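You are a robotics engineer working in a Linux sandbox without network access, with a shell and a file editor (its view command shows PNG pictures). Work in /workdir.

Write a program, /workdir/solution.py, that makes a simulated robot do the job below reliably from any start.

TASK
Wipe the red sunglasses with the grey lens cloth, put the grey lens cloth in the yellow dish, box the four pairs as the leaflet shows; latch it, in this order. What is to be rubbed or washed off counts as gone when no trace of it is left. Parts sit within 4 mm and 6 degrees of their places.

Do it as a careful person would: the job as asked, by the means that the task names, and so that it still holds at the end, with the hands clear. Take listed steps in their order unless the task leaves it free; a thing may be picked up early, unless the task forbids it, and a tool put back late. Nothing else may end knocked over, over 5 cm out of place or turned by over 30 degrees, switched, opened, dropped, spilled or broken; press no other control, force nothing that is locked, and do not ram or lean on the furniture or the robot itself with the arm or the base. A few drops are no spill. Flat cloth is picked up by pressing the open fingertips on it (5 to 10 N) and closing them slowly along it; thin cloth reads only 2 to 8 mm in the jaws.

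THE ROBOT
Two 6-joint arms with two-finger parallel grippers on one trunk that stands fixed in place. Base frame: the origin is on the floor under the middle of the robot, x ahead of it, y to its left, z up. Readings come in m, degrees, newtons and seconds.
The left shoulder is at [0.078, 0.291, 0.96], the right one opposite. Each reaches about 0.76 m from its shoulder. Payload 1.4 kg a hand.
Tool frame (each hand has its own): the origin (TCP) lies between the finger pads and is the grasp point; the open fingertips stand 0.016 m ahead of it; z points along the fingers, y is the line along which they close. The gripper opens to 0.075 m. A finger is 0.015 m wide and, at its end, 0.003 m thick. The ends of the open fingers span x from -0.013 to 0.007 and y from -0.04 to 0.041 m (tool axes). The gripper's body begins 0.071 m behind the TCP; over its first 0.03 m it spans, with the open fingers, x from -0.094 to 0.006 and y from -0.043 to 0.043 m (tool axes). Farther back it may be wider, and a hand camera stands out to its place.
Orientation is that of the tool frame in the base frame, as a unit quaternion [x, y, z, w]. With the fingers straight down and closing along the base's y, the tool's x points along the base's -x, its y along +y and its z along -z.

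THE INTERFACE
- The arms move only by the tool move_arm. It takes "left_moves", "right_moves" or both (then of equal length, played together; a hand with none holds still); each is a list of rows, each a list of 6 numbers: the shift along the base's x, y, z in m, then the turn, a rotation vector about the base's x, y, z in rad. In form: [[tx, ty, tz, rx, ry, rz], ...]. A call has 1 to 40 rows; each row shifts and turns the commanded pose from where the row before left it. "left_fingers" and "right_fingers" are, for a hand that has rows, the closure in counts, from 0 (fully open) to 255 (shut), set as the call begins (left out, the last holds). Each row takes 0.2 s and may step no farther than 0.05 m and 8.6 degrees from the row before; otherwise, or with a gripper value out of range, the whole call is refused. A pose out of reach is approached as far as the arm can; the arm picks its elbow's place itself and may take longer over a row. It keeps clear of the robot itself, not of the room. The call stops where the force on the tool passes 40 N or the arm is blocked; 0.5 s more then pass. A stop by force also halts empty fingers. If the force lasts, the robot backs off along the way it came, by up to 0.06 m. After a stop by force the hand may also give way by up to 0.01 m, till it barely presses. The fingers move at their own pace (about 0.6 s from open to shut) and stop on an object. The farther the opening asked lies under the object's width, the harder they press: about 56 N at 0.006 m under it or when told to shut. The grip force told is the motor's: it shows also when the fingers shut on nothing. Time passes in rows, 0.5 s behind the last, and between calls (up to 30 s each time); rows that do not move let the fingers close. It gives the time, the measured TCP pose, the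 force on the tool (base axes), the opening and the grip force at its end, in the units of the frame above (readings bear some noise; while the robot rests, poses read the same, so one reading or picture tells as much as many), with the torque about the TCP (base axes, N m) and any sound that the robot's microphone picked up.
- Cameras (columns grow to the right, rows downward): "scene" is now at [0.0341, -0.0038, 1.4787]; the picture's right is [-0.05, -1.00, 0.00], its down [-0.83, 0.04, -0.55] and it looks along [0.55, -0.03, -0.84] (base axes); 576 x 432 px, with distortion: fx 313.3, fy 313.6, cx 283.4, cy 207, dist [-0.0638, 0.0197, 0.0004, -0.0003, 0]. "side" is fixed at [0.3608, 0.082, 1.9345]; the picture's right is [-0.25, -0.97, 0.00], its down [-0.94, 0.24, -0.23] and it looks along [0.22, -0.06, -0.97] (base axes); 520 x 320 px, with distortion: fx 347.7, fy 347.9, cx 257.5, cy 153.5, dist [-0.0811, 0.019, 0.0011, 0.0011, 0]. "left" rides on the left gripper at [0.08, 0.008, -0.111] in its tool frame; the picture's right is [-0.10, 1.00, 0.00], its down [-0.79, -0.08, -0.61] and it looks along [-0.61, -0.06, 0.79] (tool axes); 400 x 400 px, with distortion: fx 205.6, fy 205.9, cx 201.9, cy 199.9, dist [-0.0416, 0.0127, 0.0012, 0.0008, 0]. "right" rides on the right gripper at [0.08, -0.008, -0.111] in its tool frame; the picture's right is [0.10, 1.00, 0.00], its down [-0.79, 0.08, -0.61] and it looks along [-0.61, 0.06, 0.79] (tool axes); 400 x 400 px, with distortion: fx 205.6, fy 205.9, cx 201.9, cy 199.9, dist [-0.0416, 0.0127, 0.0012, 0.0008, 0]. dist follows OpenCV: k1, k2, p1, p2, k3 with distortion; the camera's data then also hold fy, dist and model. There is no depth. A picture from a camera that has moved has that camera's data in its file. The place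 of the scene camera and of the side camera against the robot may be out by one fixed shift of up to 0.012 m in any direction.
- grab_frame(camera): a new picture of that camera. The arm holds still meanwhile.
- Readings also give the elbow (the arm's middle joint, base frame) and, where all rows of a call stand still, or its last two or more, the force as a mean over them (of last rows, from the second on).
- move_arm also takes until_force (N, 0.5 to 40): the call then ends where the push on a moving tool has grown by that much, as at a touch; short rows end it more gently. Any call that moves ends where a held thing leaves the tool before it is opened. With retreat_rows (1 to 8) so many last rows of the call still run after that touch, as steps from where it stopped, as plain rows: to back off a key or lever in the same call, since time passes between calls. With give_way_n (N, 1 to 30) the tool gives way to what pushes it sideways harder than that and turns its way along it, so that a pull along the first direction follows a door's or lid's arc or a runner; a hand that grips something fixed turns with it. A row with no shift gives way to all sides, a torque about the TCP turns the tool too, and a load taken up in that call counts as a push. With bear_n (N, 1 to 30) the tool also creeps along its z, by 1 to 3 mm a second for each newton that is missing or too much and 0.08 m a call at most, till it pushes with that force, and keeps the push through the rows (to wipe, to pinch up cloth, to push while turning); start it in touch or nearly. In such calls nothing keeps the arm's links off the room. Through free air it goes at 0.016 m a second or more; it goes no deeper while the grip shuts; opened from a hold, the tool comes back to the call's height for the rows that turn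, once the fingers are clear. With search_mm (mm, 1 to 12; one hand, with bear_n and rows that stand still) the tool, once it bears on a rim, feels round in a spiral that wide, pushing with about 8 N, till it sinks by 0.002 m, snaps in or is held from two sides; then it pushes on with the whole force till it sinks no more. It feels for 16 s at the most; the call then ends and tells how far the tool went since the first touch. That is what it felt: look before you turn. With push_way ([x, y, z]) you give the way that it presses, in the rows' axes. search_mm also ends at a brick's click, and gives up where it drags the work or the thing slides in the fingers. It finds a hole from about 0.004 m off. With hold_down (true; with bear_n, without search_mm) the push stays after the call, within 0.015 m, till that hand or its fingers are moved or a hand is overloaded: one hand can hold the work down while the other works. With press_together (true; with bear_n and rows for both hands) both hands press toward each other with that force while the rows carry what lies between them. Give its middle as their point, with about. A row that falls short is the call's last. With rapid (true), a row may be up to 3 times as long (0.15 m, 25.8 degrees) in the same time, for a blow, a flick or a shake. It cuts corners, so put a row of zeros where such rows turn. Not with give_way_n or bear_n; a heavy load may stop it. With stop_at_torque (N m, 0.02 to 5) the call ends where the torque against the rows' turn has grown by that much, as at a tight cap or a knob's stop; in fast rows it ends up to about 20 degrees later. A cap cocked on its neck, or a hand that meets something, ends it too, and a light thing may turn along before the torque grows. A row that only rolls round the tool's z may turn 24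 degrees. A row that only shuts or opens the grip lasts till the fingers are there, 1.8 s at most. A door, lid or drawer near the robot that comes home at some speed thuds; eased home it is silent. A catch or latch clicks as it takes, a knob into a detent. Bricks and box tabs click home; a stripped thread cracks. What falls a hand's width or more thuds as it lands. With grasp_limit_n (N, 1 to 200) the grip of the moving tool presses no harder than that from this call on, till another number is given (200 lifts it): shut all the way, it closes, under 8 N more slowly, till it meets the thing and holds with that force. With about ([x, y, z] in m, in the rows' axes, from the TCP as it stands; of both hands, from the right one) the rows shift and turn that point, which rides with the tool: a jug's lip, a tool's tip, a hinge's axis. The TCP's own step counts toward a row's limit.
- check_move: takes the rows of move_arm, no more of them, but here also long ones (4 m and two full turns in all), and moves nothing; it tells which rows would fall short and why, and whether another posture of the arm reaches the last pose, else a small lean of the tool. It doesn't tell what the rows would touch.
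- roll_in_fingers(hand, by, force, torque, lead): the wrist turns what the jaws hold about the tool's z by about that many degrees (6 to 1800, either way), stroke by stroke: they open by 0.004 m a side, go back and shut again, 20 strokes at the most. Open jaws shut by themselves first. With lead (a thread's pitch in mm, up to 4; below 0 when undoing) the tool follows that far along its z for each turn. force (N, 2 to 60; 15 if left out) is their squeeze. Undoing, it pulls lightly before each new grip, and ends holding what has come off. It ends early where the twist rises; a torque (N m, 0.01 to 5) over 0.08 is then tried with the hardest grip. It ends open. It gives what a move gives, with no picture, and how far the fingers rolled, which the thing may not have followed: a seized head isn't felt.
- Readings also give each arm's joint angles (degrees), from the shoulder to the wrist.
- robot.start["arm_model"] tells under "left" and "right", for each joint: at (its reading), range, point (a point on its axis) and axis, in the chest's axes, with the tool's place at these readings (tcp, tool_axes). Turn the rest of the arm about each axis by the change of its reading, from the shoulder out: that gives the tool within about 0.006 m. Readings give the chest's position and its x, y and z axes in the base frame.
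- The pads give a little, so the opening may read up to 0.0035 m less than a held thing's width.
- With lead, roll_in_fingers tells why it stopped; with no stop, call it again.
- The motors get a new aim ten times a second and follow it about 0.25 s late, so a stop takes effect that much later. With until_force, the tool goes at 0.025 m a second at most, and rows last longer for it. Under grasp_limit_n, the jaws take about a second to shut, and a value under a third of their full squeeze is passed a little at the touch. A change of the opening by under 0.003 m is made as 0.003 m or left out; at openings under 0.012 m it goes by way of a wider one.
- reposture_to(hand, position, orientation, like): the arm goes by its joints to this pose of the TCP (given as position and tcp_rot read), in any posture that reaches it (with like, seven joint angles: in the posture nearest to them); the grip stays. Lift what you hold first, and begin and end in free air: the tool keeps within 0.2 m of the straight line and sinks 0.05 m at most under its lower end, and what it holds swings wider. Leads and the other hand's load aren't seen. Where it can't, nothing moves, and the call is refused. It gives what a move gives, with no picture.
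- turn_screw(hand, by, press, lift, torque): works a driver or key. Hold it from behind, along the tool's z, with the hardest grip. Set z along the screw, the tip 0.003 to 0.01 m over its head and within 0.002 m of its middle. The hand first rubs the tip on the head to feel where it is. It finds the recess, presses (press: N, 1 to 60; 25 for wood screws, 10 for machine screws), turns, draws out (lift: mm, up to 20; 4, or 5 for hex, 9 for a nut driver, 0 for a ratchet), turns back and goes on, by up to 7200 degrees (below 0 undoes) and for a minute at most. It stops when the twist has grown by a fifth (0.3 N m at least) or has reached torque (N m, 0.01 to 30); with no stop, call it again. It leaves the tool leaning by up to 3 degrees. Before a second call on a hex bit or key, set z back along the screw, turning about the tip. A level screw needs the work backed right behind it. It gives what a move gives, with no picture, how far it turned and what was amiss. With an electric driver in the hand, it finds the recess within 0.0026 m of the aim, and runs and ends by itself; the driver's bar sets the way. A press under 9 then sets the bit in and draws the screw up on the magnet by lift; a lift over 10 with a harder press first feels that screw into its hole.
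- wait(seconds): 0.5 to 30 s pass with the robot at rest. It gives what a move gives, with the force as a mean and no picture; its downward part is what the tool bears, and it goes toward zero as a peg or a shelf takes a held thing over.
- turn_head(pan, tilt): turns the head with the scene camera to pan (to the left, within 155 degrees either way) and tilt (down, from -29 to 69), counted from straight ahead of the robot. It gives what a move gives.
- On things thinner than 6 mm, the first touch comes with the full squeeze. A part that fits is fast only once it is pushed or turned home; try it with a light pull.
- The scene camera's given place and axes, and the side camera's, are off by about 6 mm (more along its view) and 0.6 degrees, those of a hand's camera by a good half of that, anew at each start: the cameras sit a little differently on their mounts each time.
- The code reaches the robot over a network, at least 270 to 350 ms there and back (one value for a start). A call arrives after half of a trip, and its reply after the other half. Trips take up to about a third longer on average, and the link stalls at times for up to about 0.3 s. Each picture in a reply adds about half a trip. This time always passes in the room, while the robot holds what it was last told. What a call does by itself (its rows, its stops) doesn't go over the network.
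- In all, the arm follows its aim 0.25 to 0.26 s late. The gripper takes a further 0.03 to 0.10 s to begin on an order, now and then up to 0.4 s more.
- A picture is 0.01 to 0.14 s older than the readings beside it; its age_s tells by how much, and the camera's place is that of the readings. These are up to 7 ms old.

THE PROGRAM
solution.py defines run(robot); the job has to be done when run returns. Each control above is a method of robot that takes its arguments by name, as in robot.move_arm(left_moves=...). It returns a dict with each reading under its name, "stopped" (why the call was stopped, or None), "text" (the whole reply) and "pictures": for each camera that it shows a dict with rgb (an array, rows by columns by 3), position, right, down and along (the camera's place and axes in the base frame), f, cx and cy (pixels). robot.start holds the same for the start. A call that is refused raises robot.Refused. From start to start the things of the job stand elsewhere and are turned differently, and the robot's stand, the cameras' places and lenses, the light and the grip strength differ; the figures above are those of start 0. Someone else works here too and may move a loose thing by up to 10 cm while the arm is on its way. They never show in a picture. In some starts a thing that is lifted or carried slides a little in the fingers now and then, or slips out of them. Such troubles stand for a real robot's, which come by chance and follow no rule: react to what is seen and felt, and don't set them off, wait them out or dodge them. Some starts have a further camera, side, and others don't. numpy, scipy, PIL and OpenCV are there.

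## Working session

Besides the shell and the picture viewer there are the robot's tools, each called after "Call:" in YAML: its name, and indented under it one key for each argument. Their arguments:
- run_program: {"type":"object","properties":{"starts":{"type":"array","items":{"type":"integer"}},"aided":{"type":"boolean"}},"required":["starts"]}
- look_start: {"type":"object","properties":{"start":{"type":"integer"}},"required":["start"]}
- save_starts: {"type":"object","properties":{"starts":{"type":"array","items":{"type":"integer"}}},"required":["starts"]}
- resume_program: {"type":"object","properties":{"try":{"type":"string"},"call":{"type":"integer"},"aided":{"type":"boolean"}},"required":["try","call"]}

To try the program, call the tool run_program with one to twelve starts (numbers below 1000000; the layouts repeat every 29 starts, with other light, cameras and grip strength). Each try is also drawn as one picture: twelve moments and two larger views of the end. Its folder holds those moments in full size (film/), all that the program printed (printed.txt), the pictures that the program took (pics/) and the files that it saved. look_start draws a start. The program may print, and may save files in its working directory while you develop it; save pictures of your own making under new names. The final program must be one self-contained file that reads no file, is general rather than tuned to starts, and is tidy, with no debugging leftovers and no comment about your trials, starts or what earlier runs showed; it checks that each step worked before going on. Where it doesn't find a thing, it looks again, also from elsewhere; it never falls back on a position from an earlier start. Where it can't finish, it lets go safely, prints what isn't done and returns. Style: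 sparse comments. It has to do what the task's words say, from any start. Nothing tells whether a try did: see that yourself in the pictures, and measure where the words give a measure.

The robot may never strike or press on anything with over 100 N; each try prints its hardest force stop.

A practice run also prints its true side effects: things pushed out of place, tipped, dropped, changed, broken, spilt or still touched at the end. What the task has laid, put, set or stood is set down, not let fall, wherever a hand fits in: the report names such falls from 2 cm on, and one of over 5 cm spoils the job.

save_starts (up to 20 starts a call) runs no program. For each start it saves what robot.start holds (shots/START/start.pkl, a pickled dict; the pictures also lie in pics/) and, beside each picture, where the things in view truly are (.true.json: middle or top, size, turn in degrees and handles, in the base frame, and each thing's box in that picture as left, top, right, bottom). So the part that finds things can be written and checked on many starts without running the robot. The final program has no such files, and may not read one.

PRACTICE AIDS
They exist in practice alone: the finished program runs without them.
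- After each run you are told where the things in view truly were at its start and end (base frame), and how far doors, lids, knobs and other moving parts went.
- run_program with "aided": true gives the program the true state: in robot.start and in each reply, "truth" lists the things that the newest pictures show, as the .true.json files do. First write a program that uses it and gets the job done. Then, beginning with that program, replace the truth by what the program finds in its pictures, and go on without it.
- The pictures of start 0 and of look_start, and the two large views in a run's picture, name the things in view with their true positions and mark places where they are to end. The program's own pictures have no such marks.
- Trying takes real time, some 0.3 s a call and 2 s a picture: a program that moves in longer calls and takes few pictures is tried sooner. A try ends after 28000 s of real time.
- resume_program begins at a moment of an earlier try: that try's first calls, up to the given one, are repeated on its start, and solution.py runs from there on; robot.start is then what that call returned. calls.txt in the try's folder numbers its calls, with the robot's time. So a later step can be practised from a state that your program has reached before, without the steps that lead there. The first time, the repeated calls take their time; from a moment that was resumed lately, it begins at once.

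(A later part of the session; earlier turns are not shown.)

```bash
cd /workdir && ls -la . src exp tools runs && cat src/a_arm.py
```

```text
.:
total 60
drwxr-xr-x 10 agent agent 4096 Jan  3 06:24 .
drwxr-xr-x 22 root  root  4096 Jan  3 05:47 ..
-rw-r--r--  1 agent agent 2653 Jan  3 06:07 base.py
drwxr-xr-x  2 agent agent 4096 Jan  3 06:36 exp
drwxr-xr-x  2 agent agent 4096 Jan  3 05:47 pics
drwxr-xr-x 16 agent agent 4096 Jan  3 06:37 runs
drwxr-xr-x 42 agent agent 4096 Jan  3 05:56 shots
-rw-r--r--  1 agent agent 9641 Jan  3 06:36 solution.py
drwxr-xr-x  2 agent agent 4096 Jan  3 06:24 src
drwxr-xr-x  3 agent agent 4096 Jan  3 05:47 start0
drwxr-xr-x  2 agent agent 4096 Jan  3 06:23 tools
drwxr-xr-x  2 agent agent 4096 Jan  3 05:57 v

exp:
total 20
drwxr-xr-x  2 agent agent 4096 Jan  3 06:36 .
drwxr-xr-x 10 agent agent 4096 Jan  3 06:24 ..
-rw-r--r--  1 agent agent 1320 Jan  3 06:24 ctl.py
-rw-r--r--  1 agent agent 1047 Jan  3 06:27 map.py
-rw-r--r--  1 agent agent  677 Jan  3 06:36 pick.py

runs:
total 64
drwxr-xr-x 16 agent agent 4096 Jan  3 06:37 .
drwxr-xr-x 10 agent agent 4096 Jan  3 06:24 ..
drwxr-xr-x  4 agent agent 4096 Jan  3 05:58 003_start1
drwxr-xr-x  3 agent agent 4096 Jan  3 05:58 004_start16
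drwxr-xr-x  4 agent agent 4096 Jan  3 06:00 005_start13
drwxr-xr-x  4 agent agent 4096 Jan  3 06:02 006_start13
drwxr-xr-x  4 agent agent 4096 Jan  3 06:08 007_start13
drwxr-xr-x  4 agent agent 4096 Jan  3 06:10 008_start13
drwxr-xr-x  4 agent agent 4096 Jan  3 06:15 009_start13
drwxr-xr-x  4 agent agent 4096 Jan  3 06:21 010_start13
drwxr-xr-x  4 agent agent 4096 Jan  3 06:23 011_start13
drwxr-xr-x  4 agent agent 4096 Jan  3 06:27 012_start11
drwxr-xr-x  4 agent agent 4096 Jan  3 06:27 012_start13
drwxr-xr-x  3 agent agent 4096 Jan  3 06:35 013_start13
drwxr-xr-x  3 agent agent 4096 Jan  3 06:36 014_start13
drwxr-xr-x  3 agent agent 4096 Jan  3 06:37 015_start13

src:
total 20
drwxr-xr-x  2 agent agent 4096 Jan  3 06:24 .
drwxr-xr-x 10 agent agent 4096 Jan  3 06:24 ..
-rw-r--r--  1 agent agent 7187 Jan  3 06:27 a_arm.py
-rw-r--r--  1 agent agent 1763 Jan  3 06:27 dev.py

tools:
total 28
drwxr-xr-x  2 agent agent 4096 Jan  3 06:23 .
drwxr-xr-x 10 agent agent 4096 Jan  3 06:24 ..
-rw-r--r--  1 agent agent  826 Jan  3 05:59 cam.py
-rw-r--r--  1 agent agent  725 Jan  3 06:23 jerr.py
-rw-r--r--  1 agent agent 1932 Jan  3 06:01 kin.py
-rw-r--r--  1 agent agent  648 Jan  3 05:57 truths.py
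-rw-r--r--  1 agent agent 1042 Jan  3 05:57 up.py
import cv2
import numpy as np
from scipy import ndimage
from scipy.optimize import least_squares
from scipy.spatial.transform import Rotation

UP = np.array([0.0, 0.0, 1.0])
JOINTS = [0, 1, 3, 4, 5, 6]
OPEN = 0.075
STIFFNESS = np.array([80.0, 80.0, 80.0, 10.0, 10.0, 10.0])


class Failed(Exception):
    pass


def rot(v):
    return cv2.Rodrigues(np.asarray(v, float))[0]


def rotvec(R):
    return Rotation.from_matrix(R[:3, :3]).as_rotvec()


def pose(p=(0, 0, 0), R=None):
    T = np.eye(4)
    T[:3, 3] = p
    if R is not None:
        T[:3, :3] = R[:3, :3]
    return T


def shift(x=0.0, y=0.0, z=0.0):
    return pose((x, y, z))


def turn(axis, degrees):
    return pose(R=rot(np.eye(3)["xyz".index(axis)] * np.radians(degrees)))


def inv(T):
    return pose(-T[:3, :3].T @ T[:3, 3], T[:3, :3].T)


def apply(T, points):
    return np.asarray(points, float) @ T[:3, :3].T + T[:3, 3]


def hand(p, yaw=0.0, pitch=0.0, spin=0.0):
    """Fingers down, leaned by pitch toward the heading yaw, then spun about their own axis."""
    return pose(p) @ turn("z", yaw) @ turn("y", -pitch) @ turn("z", spin) @ turn("y", 180)


def blend(A, B, s):
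    return pose(A[:3, 3] + s * (B[:3, 3] - A[:3, 3]), rot(s * rotvec(B[:3, :3] @ A[:3, :3].T)) @ A[:3, :3])


def gap(A, B):
    """Shift and rotation vector that lead from pose A to pose B."""
    return np.r_[B[:3, 3] - A[:3, 3], rotvec(B[:3, :3] @ A[:3, :3].T)]


def norm(v):
    return float(np.linalg.norm(v))


class Arm:
    """One arm, commanded through its joints so that their friction can be led."""

    def __init__(self, robot, side):
        self.robot, self.side = robot, side
        model = robot.start["arm_model"][side]
        chest = pose(robot.start["chest position"], np.array(robot.start["chest axes"]).T)
        self.points = apply(chest, model["point"])[JOINTS]
        axes = (np.array(model["axis"]) @ chest[:3, :3].T)[JOINTS]
        self.axes = axes / np.linalg.norm(axes, axis=1)[:, None]
        self.zero = np.radians(model["at"])[JOINTS]
        self.limits = np.radians(model["range"])[JOINTS]
        self.tool = chest @ pose(model["tcp"], Rotation.from_matrix(np.array(model["tool_axes"]).T).as_matrix())
        self.band = np.radians([[-0.4, -1.7, -1.0, -1.5, -1.1, -0.8], [0.4, 1.2, 1.1, 1.4, 1.1, 0.8]])
        self.way = np.zeros(6)
        self.read(robot.start)
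        self.command, self.q_command = self.reading, self.ik(self.reading, self.q)[0]

    def chain(self, q):
        T, points, axes = np.eye(4), [], []
        for p, a, angle in zip(self.points, self.axes, q - self.zero):
            points.append(apply(T, p))
            axes.append(T[:3, :3] @ a)
            R = rot(a * angle)
            T = T @ pose(p - R @ p, R)
        return T @ self.tool, np.array(points), np.array(axes)

    def fk(self, q):
        return self.chain(q)[0]

    def jacobian(self, q):
        T, points, axes = self.chain(q)
        return T, np.r_[np.cross(axes, T[:3, 3] - points).T, axes.T]

    def ik(self, goal, q, margin=0.0):
        weight = np.array([1, 1, 1, 0.1, 0.1, 0.1])
        for _ in range(50):
            T, J = self.jacobian(q)
            e, J = gap(T, goal) * weight, J * weight[:, None]
            if norm(e) < 2e-5:
                break
            step = np.linalg.solve(J.T @ J + 1e-5 * np.eye(6), J.T @ e)
            q = np.clip(q + step * min(1, 0.3 / np.abs(step).max()), self.limits[:, 0] + margin, self.limits[:, 1] - margin)
        return q, norm(e)

    def read(self, reply):
        side = self.side
        self.reading = pose(reply[side + "_position"], Rotation.from_quat(reply[side + "_tcp_rot"]).as_matrix())
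        self.force = np.array(reply[side + "_contact_force"])
        self.width = reply[side + "_grip_width"]
        q = np.radians(reply[side + "_joint angles"])[JOINTS]
        T, J = self.jacobian(q)
        weight = np.array([8, 8, 8, 0.6, 0.6, 0.6])
        J = J * weight[:, None]
        self.q = q + np.linalg.solve(J.T @ J + np.eye(6), J.T @ (gap(T, self.reading) * weight))

    def send(self, commands, hold=0, width=None, **options):
        rows = []
        for q in commands:
            goal = self.fk(q)
            step = gap(self.command, goal)
            n = int(max(norm(step[:3]) / 0.048, norm(step[3:]) / 0.145)) + 1
            rows += [(step / n).tolist()] * n
            self.command, self.q_command = goal, q
        rows += [[0.0] * 6] * hold
        if width is not None:
            options[self.side + "_fingers"] = int(round(255 * (1 - width / OPEN)))
        for i in range(0, len(rows), 40):
            reply = self.robot.move_arm(**{self.side + "_moves": rows[i:i + 40]}, **options)
            self.read(reply)
        return reply

    def follow(self, path, hold=3, learn=True, **options):
        commands, last = [], self.q
        lead, run = self.q_command - self.q, np.zeros(6)
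        for q in path:
            moving = np.abs(q - last) > np.radians(0.08)
            way = np.where(moving, np.sign(q - last), self.way)
            turned = way != self.way
            run = np.where(turned, 0, run) + np.abs(q - last) * moving
            edge = np.where(way > 0, self.band[1], self.band[0])
            lead = np.where(turned | (run > np.radians(2)), 0.9 * edge, lead)
            self.way, last = way, np.where(moving, q, last)
            commands.append(np.clip(last + lead, self.limits[:, 0] + 0.02, self.limits[:, 1] - 0.02))
        reply = self.send(commands, hold, **options)
        if learn:
            for j in np.flatnonzero(run > np.radians(1)):
                k = int(self.way[j] > 0)
                lag = self.way[j] * np.clip(self.way[j] * (self.q_command[j] - self.q[j]), 0.002, 0.05)
                self.band[k, j] += 0.5 * (lag - self.band[k, j])
        return reply

    def line(self, goal, speed=0.12, **options):
        start = self.fk(self.q)
        step = gap(start, goal)
        n = int(max(norm(step[:3]), 0.22 * norm(step[3:])) / (0.2 * speed)) + 1
        path, q = [], self.q
        for s in np.arange(1, n + 1) / n:
            q, miss = self.ik(blend(start, goal, s), q, 0.05)
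            path.append(q)
        if miss > 0.003:
            raise Failed("out of reach %s" % goal[:3, 3])
        return self.follow(path, **options)

    def go(self, goal, within=None, **options):
        self.line(goal, **options)
        for _ in range(5 if within else 0):
            e = gap(self.reading, goal)
            if norm(e[:3]) < within and norm(e[3:]) < 12 * within:
                break
            self.line(goal, hold=2)

    def grip(self, width, hold=3, **options):
        return self.send([], hold, width, **options)

    def load(self, force):
        """Joint lead that makes the tool push with this force."""
        return self.jacobian(self.q)[1][:3].T @ np.asarray(force, float) / STIFFNESS

    def push(self, force, rows=4, hold=2, **options):
        lead = self.load(force)
        way = np.clip(lead / 0.01, -1, 1)
        goal = self.q + lead + np.abs(way) * np.where(way > 0, self.band[1], self.band[0])
        self.way = np.zeros(6)
        return self.send(np.linspace(self.q_command, goal, rows + 1)[1:], hold, **options)
```

```bash
cd /workdir && cat src/dev.py && cat exp/pick.py && cat exp/map.py && cat tools/cam.py && cat tools/up.py
```

```text
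import pickle, time, os, copy, traceback
np.set_printoptions(precision=4, suppress=True, linewidth=200)
_OUT = open('out.txt', 'w')
def P(*a): print(*a, file=_OUT, flush=True)
def mm(v): return (np.asarray(v) * 1000).round(1)
def err(A, B):
    e = gap(A, B); return '%s mm %s deg' % (mm(e[:3]), np.degrees(e[3:]).round(1))
class Spy:
    def __init__(s, r, n0=0):
        s.r = r; s.start = r.start; s.Refused = r.Refused; s.n = n0; s.log = [dict(r.start, n=n0, call='start')]; s.truth = {}; s.job = None
        s.see(r.start)
        if 'left_position' not in s.start: s.start = dict(s.start, **s.wait(seconds=0.5))
        if 'arm_model' not in s.start: s.start = dict(s.start, arm_model=pickle.load(open('/workdir/shots/0/start.pkl', 'rb'))['arm_model'])
    def see(s, r):
        for t in r.get('truth') or []: s.truth[t['name']] = dict(t, n=s.n)
    def __getattr__(s, name):
        if name.startswith('_'): raise AttributeError(name)
        def f(**k):
            r = getattr(s.r, name)(**k); s.n += 1
            s.log.append(dict(r, n=s.n, call=name, args=k)); s.see(r)
            for c, p in (r.get('pictures') or {}).items():
                cv2.imwrite('p%04d_%s.png' % (s.n, c), p['rgb'][:, :, ::-1]); p['n'] = s.n
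            ex = [l for l in r['text'].split('\n') if l and not l.startswith(('left_', 'right_', 'chest', 'head', 'clock')) and 'joints allow' not in l]
            if name != 'grab_frame' and (ex or r.get('stopped')): P('   !', s.n, name, r.get('stopped'), *ex)
            return r
        return f
    def __reduce__(s): return (int, ())
    def dump(s): pickle.dump(s.log, open('log.pkl', 'wb'))
def keep(spy, obj, name):
    pickle.dump((spy.n, obj), open('state_%s.pkl' % name, 'wb')); P('== state', name, 'call', spy.n)
def run(robot):
    r=Spy(robot)
    try:
        L,R=Arm(r,'left'),Arm(r,'right')
        A=R
        def H(x,y,z):
            d=np.hypot(x-0.06,y+0.3)
            return hand([x,y,z],np.degrees(np.arctan2(y+0.3,x-0.06)),max(30,(d-0.485)*245))
        A.go(H(0.55,-0.2,0.9))
        x,y=XY
        A.go(H(x,y,0.79),width=0.024,within=0.002)
        A.go(H(x,y,0.762),speed=0.05)
        A.push([0,0,-5]); p=A.reading[:3,3]; F=A.force
        A.grip(0.013,hold=1);A.grip(0,hold=3)
        P('  ',r.n,p,F,A.reading[:3,3],A.force,A.width)
        A.go(H(x-0.02,y,0.85),speed=0.05); P(A.width)
        A.go(H(0.5,y,0.95),speed=0.08); print('XY',XY,A.width)
    finally: r.dump()
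def run(robot):
    r=Spy(robot)
    try:
        L,R=Arm(r,'left'),Arm(r,'right')
        A=R
        def H(x,y,z):
            d=np.hypot(x-0.06,y+0.3)
            return hand([x,y,z],np.degrees(np.arctan2(y+0.3,x-0.06)),max(30,(d-0.47)*265))
        A.go(H(0.55,-0.2,0.9))
        for x in (0.63,0.67,0.71,0.75):
            row=[]
            for y in np.arange(-0.21,0.04,0.04):
                if x>0.7 and y<-0.2: row.append('   -    '); continue
                try:
                    A.go(H(x,y,0.79),width=0.024)
                    A.go(H(x,y,0.762),speed=0.05)
                except Failed: row.append('   x    '); continue
                A.push([0,0,-5]); p=A.reading[:3,3]; F=A.force
                A.grip(0.013,hold=1);A.grip(0,hold=3)
                row.append('%4.1f/%3.0f'%(A.width*1000,1000*(p[2]-0.75)))
                if abs(y+0.13)<0.01: P('  ',r.n,p,F,A.reading[:3,3],A.force)
                A.go(H(x,y,0.77),width=0.024,learn=False)
            P('%.2f'%x,*row)
        A.go(H(0.55,-0.1,0.9))
    finally: r.dump()
import numpy as np, cv2, json, pickle
def loadpic(f):
    f=f[:-4] if f.endswith('.png') else f
    p=json.load(open(f+'.json')); p['rgb']=cv2.imread(f+'.png')[:,:,::-1].copy(); return p
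def project(p,P):
    P=np.asarray(P,float)
    d=P-np.array(p['position'])
    z=d@np.array(p['along']); x=d@np.array(p['right'])/z; y=d@np.array(p['down'])/z
    k1,k2,p1,p2,k3=p['dist']; r=x*x+y*y; s=1+r*(k1+r*(k2+r*k3))
    return np.stack([p['cx']+p['f']*(x*s+2*p1*x*y+p2*(r+2*x*x)),p['cy']+p['fy']*(y*s+p1*(r+2*y*y)+2*p2*x*y)],-1)
def ortho(p,x0,x1,y0,y1,z,res):
    X,Y=np.meshgrid(np.arange(x1,x0,-res),np.arange(y1,y0,-res),indexing='ij')
    uv=project(p,np.stack([X,Y,X*0+z],-1)).astype(np.float32)
    return cv2.remap(p['rgb'],uv[...,0],uv[...,1],cv2.INTER_CUBIC)
def gam(im,g=0.7): return (255*(im/255.)**g).astype(np.uint8)
import sys,cv2,numpy as np
# up.py out scale gamma [crop x0,y0,x1,y1] cols files...
def load(f,scale=2,gamma=1.0,crop=None):
    im=cv2.imread(f)
    if crop: im=im[crop[1]:crop[3],crop[0]:crop[2]]
    im=cv2.resize(im,None,fx=scale,fy=scale,interpolation=cv2.INTER_CUBIC)
    return (255*(im/255.)**gamma).astype(np.uint8)
def grid(ims,cols,labels=None):
    h=max(i.shape[0] for i in ims); w=max(i.shape[1] for i in ims)
    rows=(len(ims)+cols-1)//cols
    out=np.zeros((h*rows,w*cols,3),np.uint8)
    for k,i in enumerate(ims):
        r,c=divmod(k,cols); out[r*h:r*h+i.shape[0],c*w:c*w+i.shape[1]]=i
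        if labels: cv2.putText(out,str(labels[k]),(c*w+3,r*h+14),0,0.5,(0,255,255),1)
    return out
if __name__=='__main__':
    out,scale,gamma,crop,cols=sys.argv[1:6]
    crop=None if crop=='-' else [int(x) for x in crop.split(',')]
    fs=sys.argv[6:]
    cv2.imwrite(out,grid([load(f,float(scale),float(gamma),crop) for f in fs],int(cols),[ '/'.join(x for x in f.split('/') if x not in('pics','shots','tries'))[-28:] for f in fs]))
```

View /workdir/start0/pics/000_scene.png

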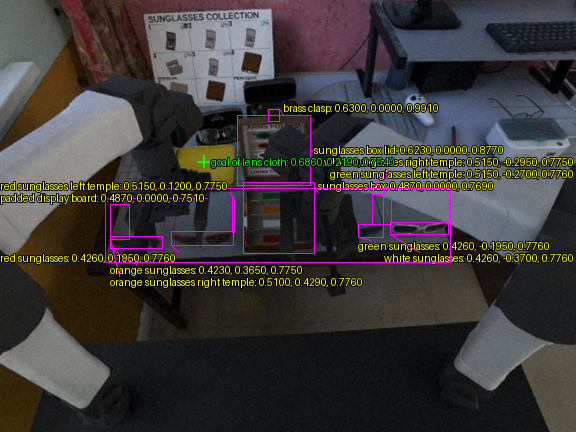

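```bash
cd /workdir && for r in 013 014 015; do echo == $r; ls runs/${r}_start13; cat runs/${r}_start13/out.txt runs/${r}_start13/printed.txt; done; tail -20 solution.py; cat shots/0/pics/*scene*.true.json | head -c 3000
```

```text
== 013
calls.txt
film
film.png
log.pkl
out.txt
printed.txt
solution.py
   18 [ 0.6196 -0.124   0.7632] [3.9 1.5 4.5] [ 0.6199 -0.1283  0.7627] [-1.8 -2.2  7.3]
0.63  0.0/ 13  0.0/ 13  0.0/ 13  0.0/ 12  0.0/ 12  0.0/ 11  0.0/ 11
   60 [ 0.6593 -0.1272  0.7624] [1.5 0.2 3.4] [ 0.6593 -0.1289  0.7622] [-2.2 -1.1  5.1]
0.67  2.0/ 12  0.8/ 12  1.0/ 12  1.3/ 11  0.0/ 11  0.0/  9  0.0/ 21
   96 [ 0.6971 -0.1285  0.7594] [3.3 0.4 8.2] [ 0.6976 -0.1307  0.7595] [4.  0.8 6.2]
0.71    -      0.0/ 10  1.1/  9  1.5/ 10  0.0/ 23  0.0/ 39  0.0/ 53
   132 [ 0.7448 -0.1203  0.7838] [6.1 1.4 9.3] [ 0.7437 -0.1203  0.7827] [6.3 2.5 7.3]
0.75    -      0.0/ 31  0.0/ 34  0.0/ 47  0.0/ 56  0.0/ 63    x    
== 014
calls.txt
film
film.png
log.pkl
out.txt
printed.txt
solution.py
   8 [ 0.6489 -0.2083  0.7631] [8.4 1.8 7.8] [ 0.6485 -0.2122  0.7629] [ 0.4 -0.8  7.3] 0.0
0.0
XY (0.66, -0.21) 0.0
== 015
calls.txt
film
film.png
log.pkl
out.txt
printed.txt
solution.py
   11 [ 0.648  -0.0924  0.763 ] [ 1.  -1.   4.3] [ 0.6482 -0.0962  0.7626] [-0.7 -0.5  6.5] 0.0
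0.0
XY (0.66, -0.09) 0.0
    pickle.dump((spy.n, obj), open('state_%s.pkl' % name, 'wb')); P('== state', name, 'call', spy.n)
def run(robot):
    r=Spy(robot)
    try:
        L,R=Arm(r,'left'),Arm(r,'right')
        A=R
        def H(x,y,z):
            d=np.hypot(x-0.06,y+0.3)
            return hand([x,y,z],np.degrees(np.arctan2(y+0.3,x-0.06)),max(30,(d-0.485)*245))
        A.go(H(0.55,-0.2,0.9))
        x,y=XY
        A.go(H(x,y,0.79),width=0.024,within=0.002)
        A.go(H(x,y,0.762),speed=0.05)
        A.push([0,0,-5]); p=A.reading[:3,3]; F=A.force
        A.grip(0.013,hold=1);A.grip(0,hold=3)
        P('  ',r.n,p,F,A.reading[:3,3],A.force,A.width)
        A.go(H(x-0.02,y,0.85),speed=0.05); P(A.width)
        A.go(H(0.5,y,0.95),speed=0.08); print('XY',XY,A.width)
    finally: r.dump()
XY=0.66,-0.09
{"time_s": 0.0, "things": [{"name": "red sunglasses", "centre": [0.426, 0.195, 0.776], "size": [0.159, 0.019, 0.046], "yaw": -90.0, "tilt": 0, "foot_top_z": [0.753, 0.799], "box": [171, 231, 233, 245]}, {"name": "dish", "top": [0.686, 0.219, 0.754], "size": [0.184, 0.154], "yaw": -90.0}, {"name": "green sunglasses", "centre": [0.426, -0.195, 0.776], "size": [0.159, 0.019, 0.044], "yaw": -90.0, "tilt": 0, "foot_top_z": [0.753, 0.798], "box": [358, 224, 383, 237]}, {"name": "orange sunglasses", "centre": [0.423, 0.365, 0.775], "size": [0.137, 0.014, 0.044], "yaw": -90.0, "tilt": 0, "foot_top_z": [0.753, 0.797], "box": [110, 236, 162, 248]}, {"name": "white sunglasses", "centre": [0.426, -0.37, 0.776], "size": [0.159, 0.019, 0.046], "yaw": -90.0, "tilt": 0, "foot_top_z": [0.753, 0.799], "box": [390, 222, 448, 234]}, {"name": "sunglasses box", "centre": [0.487, 0.0, 0.769], "size": [0.176, 0.193, 0.031], "yaw": -90.0, "tilt": 0, "foot_top_z": [0.753, 0.784], "box": [243, 182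, 314, 253]}, {"name": "padded display board", "centre": [0.487, 0.0, 0.751], "size": [0.9, 0.208, 0.005], "yaw": -90.0, "tilt": 0, "foot_top_z": [0.748, 0.753], "box": [105, 188, 450, 262]}, {"name": "green sunglasses right temple", "centre": [0.515, -0.12, 0.776], "handles": [[0.521, -0.119, 0.782]], "moves": "turns", "axis": [0.0, 0.0, -1.0], "pivot": [0.433, -0.118, 0.784], "now": 0.0, "shut_open": [88.0, 0.0]}, {"name": "red sunglasses left temple", "centre": [0.515, 0.12, 0.775], "handles": [[0.521, 0.119, 0.781]], "moves": "turns", "axis": [0.0, 0.0, 1.0], "pivot": [0.433, 0.119, 0.784], "now": 0.0, "shut_open": [84.0, 0.0], "box": [232, 197, 234, 232]}, {"name": "red sunglasses right temple", "centre": [0.515, 0.27, 0.775], "handles": [[0.521, 0.271, 0.781]], "moves": "turns", "axis": [0.0, 0.0, -1.0], "pivot": [0.433, 0.271, 0.784], "now": 0.0, "shut_open": [88.0, 0.0]}, {"name": "orange sunglasses left temple", "centre": [0.51, 0.301, 0.776], "handles": [[0.516, 0.301, 0.782]], "moves": "turns", "axis": [0.0, 0.0, 1.0], "pivot": [0.428, 0.3, 0.784], "now": 0.0, "shut_open": [84.0, 0.0]}, {"name": "brass clasp", "centre": [0.63, 0.0, 0.991], "handles": [[0.635, 0.0, 1.002]], "moves": "turns", "axis": [0.0, 1.0, 0.0], "pivot": [0.627, 0.0, 0.976], "now": 90.0, "shut_open": [0.0, 90.0], "box": [268, 109, 279, 121]}, {"name": "sunglasses box lid", "centre": [0.623, 0.0, 0.877], "handles": [[0.632, -0.04, 0.973]], "moves": "turns", "axis": [0.0, 1.0, 0.0], "pivot": [0.585, 0.0, 0.785], "now": 100.0, "shut_open": [0.0, 100.0], "box": [237, 115, 310, 185]}, {"name": "green sunglasses left temple", "centre": [0.515, -0.27, 0.776], "handles": [[0.521, -0.271, 0.782]], "moves": "turns", "axis": [0.0, 0.0, 1.0], "pivot": [0.433, -0.272, 0.784], "now": 0.0, "shut_open": [84.0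, 0.0], "box": [372, 194, 383, 224]}, {"name": "white sunglasses right temple", "centre": [0.515, -0.295, 0.775], "handles": [[0.521, -0.294, 0.781]], "moves": "turns", "axis": [0.0, 0.0, -1.0], "pivot": [0.433,
```

```bash
cd /workdir && ls runs/012_start13 runs/012_start13/film v; python3 tools/up.py v/a.png 2 0.7 - 1 runs/012_start13/p*_scene.png
```

```text
runs/012_start13:
calls.txt
film
film.png
log.pkl
out.txt
p0003_scene.png
p0007_left.png
p0011_left.png
p0015_left.png
p0019_left.png
p0023_left.png
p0027_left.png
p0031_left.png
p0035_left.png
p0039_left.png
p0043_left.png
p0047_left.png
p0052_right.png
p0056_right.png
p0060_right.png
p0064_right.png
p0068_right.png
p0072_right.png
p0076_right.png
p0080_right.png
p0084_right.png
p0088_right.png
p0092_right.png
pics
printed.txt
solution.py

runs/012_start13/film:
00_0s.png
01_8s.png
02_26s.png
03_37s.png
04_49s.png
05_63s.png
06_84s.png
07_96s.png
08_108s.png
09_125s.png
10_147s.png
11_159s.png

v:
a.png
b.png
c.png
```

View /workdir/v/a.png

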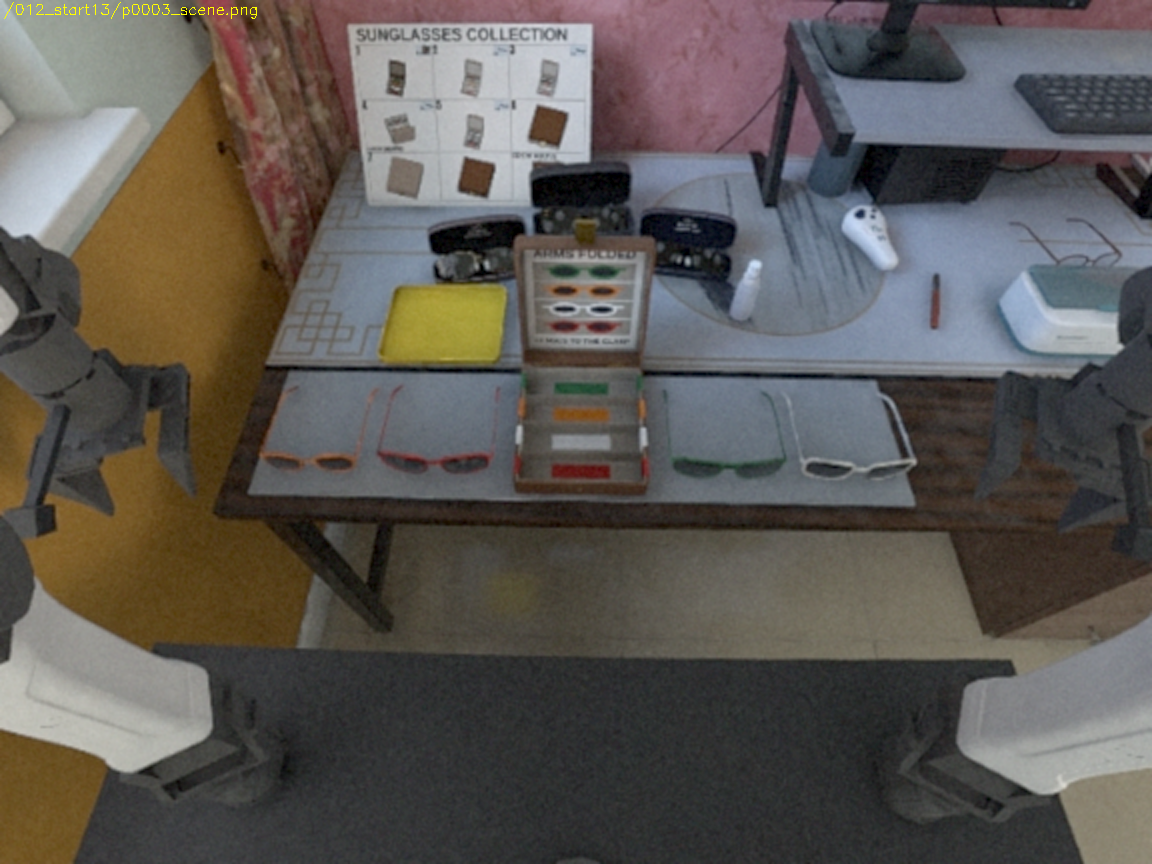

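```bash
cd /workdir && cat src/a_arm.py src/dev.py exp/pick.py > solution.py && cat >> solution.py <<'E'
XY={0:(0.70,-0.20),1:(0.70,-0.165),2:(0.70,-0.13)}[int(os.getcwd().split('start')[-1])]
E
```

```text
(no output)
```

Call:
run_program:
  starts: [0,1,2]

```text
start 0: the program ran to its end; ended at 25 s after 10 calls; force stops 0; side effects: grey cloth is still touched; picture: runs/016_start0/film.png
truly, at the start (base frame, m): red sunglasses middle [0.426, 0.195, 0.776], turned -90.0 degrees; dish top [0.686, 0.219, 0.754], turned -90.0 degrees; green sunglasses middle [0.426, -0.195, 0.776], turned -90.0 degrees; orange sunglasses middle [0.423, 0.365, 0.775], turned -90.0 degrees; white sunglasses middle [0.426, -0.37, 0.776], turned -90.0 degrees; sunglasses box middle [0.487, 0.0, 0.769], turned -90.0 degrees; padded display board middle [0.487, 0.0, 0.751], turned -90.0 degrees; green sunglasses right temple middle [0.515, -0.12, 0.776], turned to 0.0 degrees (shut 88.0, open 0.0); red sunglasses left temple middle [0.515, 0.12, 0.775], turned to 0.0 degrees (shut 84.0, open 0.0); red sunglasses right temple middle [0.515, 0.27, 0.775], turned to 0.0 degrees (shut 88.0, open 0.0); orange sunglasses left temple middle [0.51, 0.301, 0.776], turned to 0.0 degrees (shut 84.0, open 0.0); brass clasp middle [0.63, 0.0, 0.991], turned to 90.0 degrees (shut 0.0, open 90.0); sunglasses box lid middle [0.623, 0.0, 0.877], turned to 100.0 degrees (shut 0.0, open 100.0); green sunglasses left temple middle [0.515, -0.27, 0.776], turned to 0.0 degrees (shut 84.0, open 0.0); white sunglasses right temple middle [0.515, -0.295, 0.775], turned to 0.0 degrees (shut 88.0, open 0.0); orange sunglasses right temple middle [0.51, 0.429, 0.776], turned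 to 0.0 degrees (shut 88.0, open 0.0)
truly, at the end (base frame, m): red sunglasses middle [0.426, 0.195, 0.776], turned -90.0 degrees; dish top [0.686, 0.219, 0.754], turned -90.0 degrees; green sunglasses middle [0.426, -0.195, 0.776], turned -90.0 degrees; orange sunglasses middle [0.423, 0.365, 0.775], turned -90.0 degrees; white sunglasses middle [0.426, -0.37, 0.776], turned -90.0 degrees; green sunglasses left temple middle [0.515, -0.27, 0.776], turned to 0.0 degrees (shut 84.0, open 0.0); green sunglasses right temple middle [0.515, -0.12, 0.776], turned to 0.0 degrees (shut 88.0, open 0.0); white sunglasses right temple middle [0.515, -0.295, 0.775], turned to 0.0 degrees (shut 88.0, open 0.0); brass clasp middle [0.63, 0.0, 0.991], turned to 90.0 degrees (shut 0.0, open 90.0); sunglasses box lid middle [0.623, 0.0, 0.877], turned to 100.0 degrees (shut 0.0, open 100.0); spray cap middle [0.725, -0.259, 0.848], turned -110.0 degrees; spray pump middle [0.725, -0.259, 0.799], turned -110.0 degrees; sunglasses box middle [0.487, 0.0, 0.769], turned -90.0 degrees; padded display board middle [0.487, 0.0, 0.751], turned -90.0 degrees; spray bottle middle [0.725, -0.259, 0.791], turned -110.0 degrees; white sunglasses left temple middle [0.515, -0.445, 0.775], turned to 0.0 degrees (shut 84.0, open 0.0)
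truly, parts that move: green sunglasses right temple turns from 88 (shut) to 0 (open) degrees: 0 at the start, 0 to 0 on the way, 0 at the end; red sunglasses left temple turns from 84 (shut) to 0 (open) degrees: 0 at the start, 0 to 0 on the way, 0 at the end; red sunglasses right temple turns from 88 (shut) to 0 (open) degrees: 0 at the start, 0 to 0 on the way, 0 at the end; orange sunglasses left temple turns from 84 (shut) to 0 (open) degrees: 0 at the start, 0 to 0 on the way, 0 at the end; brass clasp turns from 0 (shut) to 90 (open) degrees: 90 at the start, 90 to 90 on the way, 90 at the end; sunglasses box lid turns from 0 (shut) to 100 (open) degrees: 100 at the start, 100 to 100 on the way, 100 at the end; green sunglasses left temple turns from 84 (shut) to 0 (open) degrees: 0 at the start, 0 to 0 on the way, 0 at the end; white sunglasses right temple turns from 88 (shut) to 0 (open) degrees: 0 at the start, 0 to 0 on the way, 0 at the end
XY (0.7, -0.2) 0.0014

start 1: the program ran to its end; ended at 35 s after 13 calls; force stops 0; side effects: grey cloth is still touched; picture: runs/016_start1/film.png
truly, at the start (base frame, m): red sunglasses middle [0.426, 0.195, 0.776], turned -90.0 degrees; dish top [0.686, 0.219, 0.754], turned -90.0 degrees; green sunglasses middle [0.426, -0.195, 0.776], turned -90.0 degrees; orange sunglasses middle [0.423, 0.365, 0.775], turned -90.0 degrees; white sunglasses middle [0.426, -0.37, 0.776], turned -90.0 degrees; red sunglasses right temple middle [0.515, 0.27, 0.775], turned to 0.0 degrees (shut 88.0, open 0.0); orange sunglasses left temple middle [0.51, 0.301, 0.776], turned to 0.0 degrees (shut 84.0, open 0.0); red sunglasses left temple middle [0.515, 0.12, 0.775], turned to 0.0 degrees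 (shut 84.0, open 0.0); white sunglasses left temple middle [0.515, -0.445, 0.775], turned to 0.0 degrees (shut 84.0, open 0.0); sunglasses box middle [0.487, 0.0, 0.769], turned -90.0 degrees; orange sunglasses right temple middle [0.51, 0.429, 0.776], turned to 0.0 degrees (shut 88.0, open 0.0); padded display board middle [0.487, 0.0, 0.751], turned -90.0 degrees; white sunglasses right temple middle [0.515, -0.295, 0.775], turned to 0.0 degrees (shut 88.0, open 0.0); green sunglasses left temple middle [0.515, -0.27, 0.776], turned to 0.0 degrees (shut 84.0, open 0.0); brass clasp middle [0.63, 0.0, 0.991], turned to 90.0 degrees (shut 0.0, open 90.0); sunglasses box lid middle [0.623, 0.0, 0.877], turned to 100.0 degrees (shut 0.0, open 100.0)
truly, at the end (base frame, m): red sunglasses middle [0.426, 0.195, 0.776], turned -90.0 degrees; dish top [0.686, 0.219, 0.754], turned -90.0 degrees; green sunglasses middle [0.426, -0.195, 0.776], turned -90.0 degrees; orange sunglasses middle [0.423, 0.365, 0.775], turned -90.0 degrees; white sunglasses middle [0.426, -0.37, 0.776], turned -90.0 degrees; green sunglasses right temple middle [0.515, -0.12, 0.776], turned to 0.0 degrees (shut 88.0, open 0.0); green sunglasses left temple middle [0.515, -0.27, 0.776], turned to 0.0 degrees (shut 84.0, open 0.0); brass clasp middle [0.63, 0.0, 0.991], turned to 90.0 degrees (shut 0.0, open 90.0); white sunglasses right temple middle [0.515, -0.295, 0.775], turned to 0.0 degrees (shut 88.0, open 0.0); sunglasses box lid middle [0.623, 0.0, 0.877], turned to 100.0 degrees (shut 0.0, open 100.0); sunglasses box middle [0.487, 0.0, 0.769], turned -90.0 degrees; spray cap middle [0.725, -0.259, 0.848], turned -110.0 degrees; padded display board middle [0.487, 0.0, 0.751], turned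 -90.0 degrees; spray pump middle [0.725, -0.259, 0.799], turned -110.0 degrees; red sunglasses right temple middle [0.515, 0.27, 0.775], turned to 0.0 degrees (shut 88.0, open 0.0); orange sunglasses left temple middle [0.51, 0.301, 0.776], turned to 0.0 degrees (shut 84.0, open 0.0)
truly, parts that move: red sunglasses right temple turns from 88 (shut) to 0 (open) degrees: 0 at the start, 0 to 0 on the way, 0 at the end; orange sunglasses left temple turns from 84 (shut) to 0 (open) degrees: 0 at the start, 0 to 0 on the way, 0 at the end; red sunglasses left temple turns from 84 (shut) to 0 (open) degrees: 0 at the start, 0 to 0 on the way, 0 at the end; white sunglasses left temple turns from 84 (shut) to 0 (open) degrees: 0 at the start, 0 to 0 on the way, 0 at the end; orange sunglasses right temple turns from 88 (shut) to 0 (open) degrees: 0 at the start, 0 to 0 on the way, 0 at the end; white sunglasses right temple turns from 88 (shut) to 0 (open) degrees: 0 at the start, 0 to 0 on the way, 0 at the end; green sunglasses left temple turns from 84 (shut) to 0 (open) degrees: 0 at the start, 0 to 0 on the way, 0 at the end; brass clasp turns from 0 (shut) to 90 (open) degrees: 90 at the start, 90 to 90 on the way, 90 at the end
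XY (0.7, -0.165) 0.0019

start 2: the program ran to its end; ended at 28 s after 11 calls; force stops 0; side effects: grey cloth is still touched; picture: runs/016_start2/film.png
truly, at the start (base frame, m): red sunglasses middle [0.426, 0.195, 0.776], turned -90.0 degrees; dish top [0.686, 0.219, 0.754], turned -90.0 degrees; green sunglasses middle [0.426, -0.195, 0.776], turned -90.0 degrees; orange sunglasses middle [0.423, 0.365, 0.775], turned -90.0 degrees; white sunglasses middle [0.426, -0.37, 0.776], turned -90.0 degrees; red sunglasses right temple middle [0.515, 0.27, 0.775], turned to 0.0 degrees (shut 88.0, open 0.0); orange sunglasses left temple middle [0.51, 0.301, 0.776], turned to 0.0 degrees (shut 84.0, open 0.0); red sunglasses left temple middle [0.515, 0.12, 0.775], turned to 0.0 degrees (shut 84.0, open 0.0); white sunglasses left temple middle [0.515, -0.445, 0.775], turned to 0.0 degrees (shut 84.0, open 0.0); white sunglasses right temple middle [0.515, -0.295, 0.775], turned to 0.0 degrees (shut 88.0, open 0.0); orange sunglasses right temple middle [0.51, 0.429, 0.776], turned to 0.0 degrees (shut 88.0, open 0.0); green sunglasses left temple middle [0.515, -0.27, 0.776], turned to 0.0 degrees (shut 84.0, open 0.0); sunglasses box middle [0.487, 0.0, 0.769], turned -90.0 degrees; padded display board middle [0.487, 0.0, 0.751], turned -90.0 degrees; brass clasp middle [0.63, 0.0, 0.991], turned to 90.0 degrees (shut 0.0, open 90.0); sunglasses box lid middle [0.623, 0.0, 0.877], turned to 100.0 degrees (shut 0.0, open 100.0)
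truly, at the end (base frame, m): red sunglasses middle [0.426, 0.195, 0.776], turned -90.0 degrees; dish top [0.686, 0.219, 0.754], turned -90.0 degrees; green sunglasses middle [0.426, -0.195, 0.776], turned -90.0 degrees; orange sunglasses middle [0.423, 0.365, 0.775], turned -90.0 degrees; white sunglasses middle [0.426, -0.37, 0.776], turned -90.0 degrees; green sunglasses right temple middle [0.515, -0.12, 0.776], turned to 0.0 degrees (shut 88.0, open 0.0); brass clasp middle [0.63, 0.0, 0.991], turned to 90.0 degrees (shut 0.0, open 90.0); sunglasses box lid middle [0.623, 0.0, 0.877], turned to 100.0 degrees (shut 0.0, open 100.0); green sunglasses left temple middle [0.515, -0.27, 0.776], turned to 0.0 degrees (shut 84.0, open 0.0); sunglasses box middle [0.487, 0.0, 0.769], turned -90.0 degrees; white sunglasses right temple middle [0.515, -0.295, 0.775], turned to 0.0 degrees (shut 88.0, open 0.0); padded display board middle [0.487, 0.0, 0.751], turned -90.0 degrees; spray cap middle [0.725, -0.259, 0.848], turned -110.0 degrees; spray pump middle [0.725, -0.259, 0.799], turned -110.0 degrees; red sunglasses right temple middle [0.515, 0.27, 0.775], turned to 0.0 degrees (shut 88.0, open 0.0); orange sunglasses left temple middle [0.51, 0.301, 0.776], turned to 0.0 degrees (shut 84.0, open 0.0)
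truly, parts that move: red sunglasses right temple turns from 88 (shut) to 0 (open) degrees: 0 at the start, 0 to 0 on the way, 0 at the end; orange sunglasses left temple turns from 84 (shut) to 0 (open) degrees: 0 at the start, 0 to 0 on the way, 0 at the end; red sunglasses left temple turns from 84 (shut) to 0 (open) degrees: 0 at the start, 0 to 0 on the way, 0 at the end; white sunglasses left temple turns from 84 (shut) to 0 (open) degrees: 0 at the start, 0 to 0 on the way, 0 at the end; white sunglasses right temple turns from 88 (shut) to 0 (open) degrees: 0 at the start, 0 to 0 on the way, 0 at the end; orange sunglasses right temple turns from 88 (shut) to 0 (open) degrees: 0 at the start, 0 to 0 on the way, 0 at the end; green sunglasses left temple turns from 84 (shut) to 0 (open) degrees: 0 at the start, 0 to 0 on the way, 0 at the end; brass clasp turns from 0 (shut) to 90 (open) degrees: 90 at the start, 90 to 90 on the way, 90 at the end
XY (0.7, -0.13) 0.0014
```

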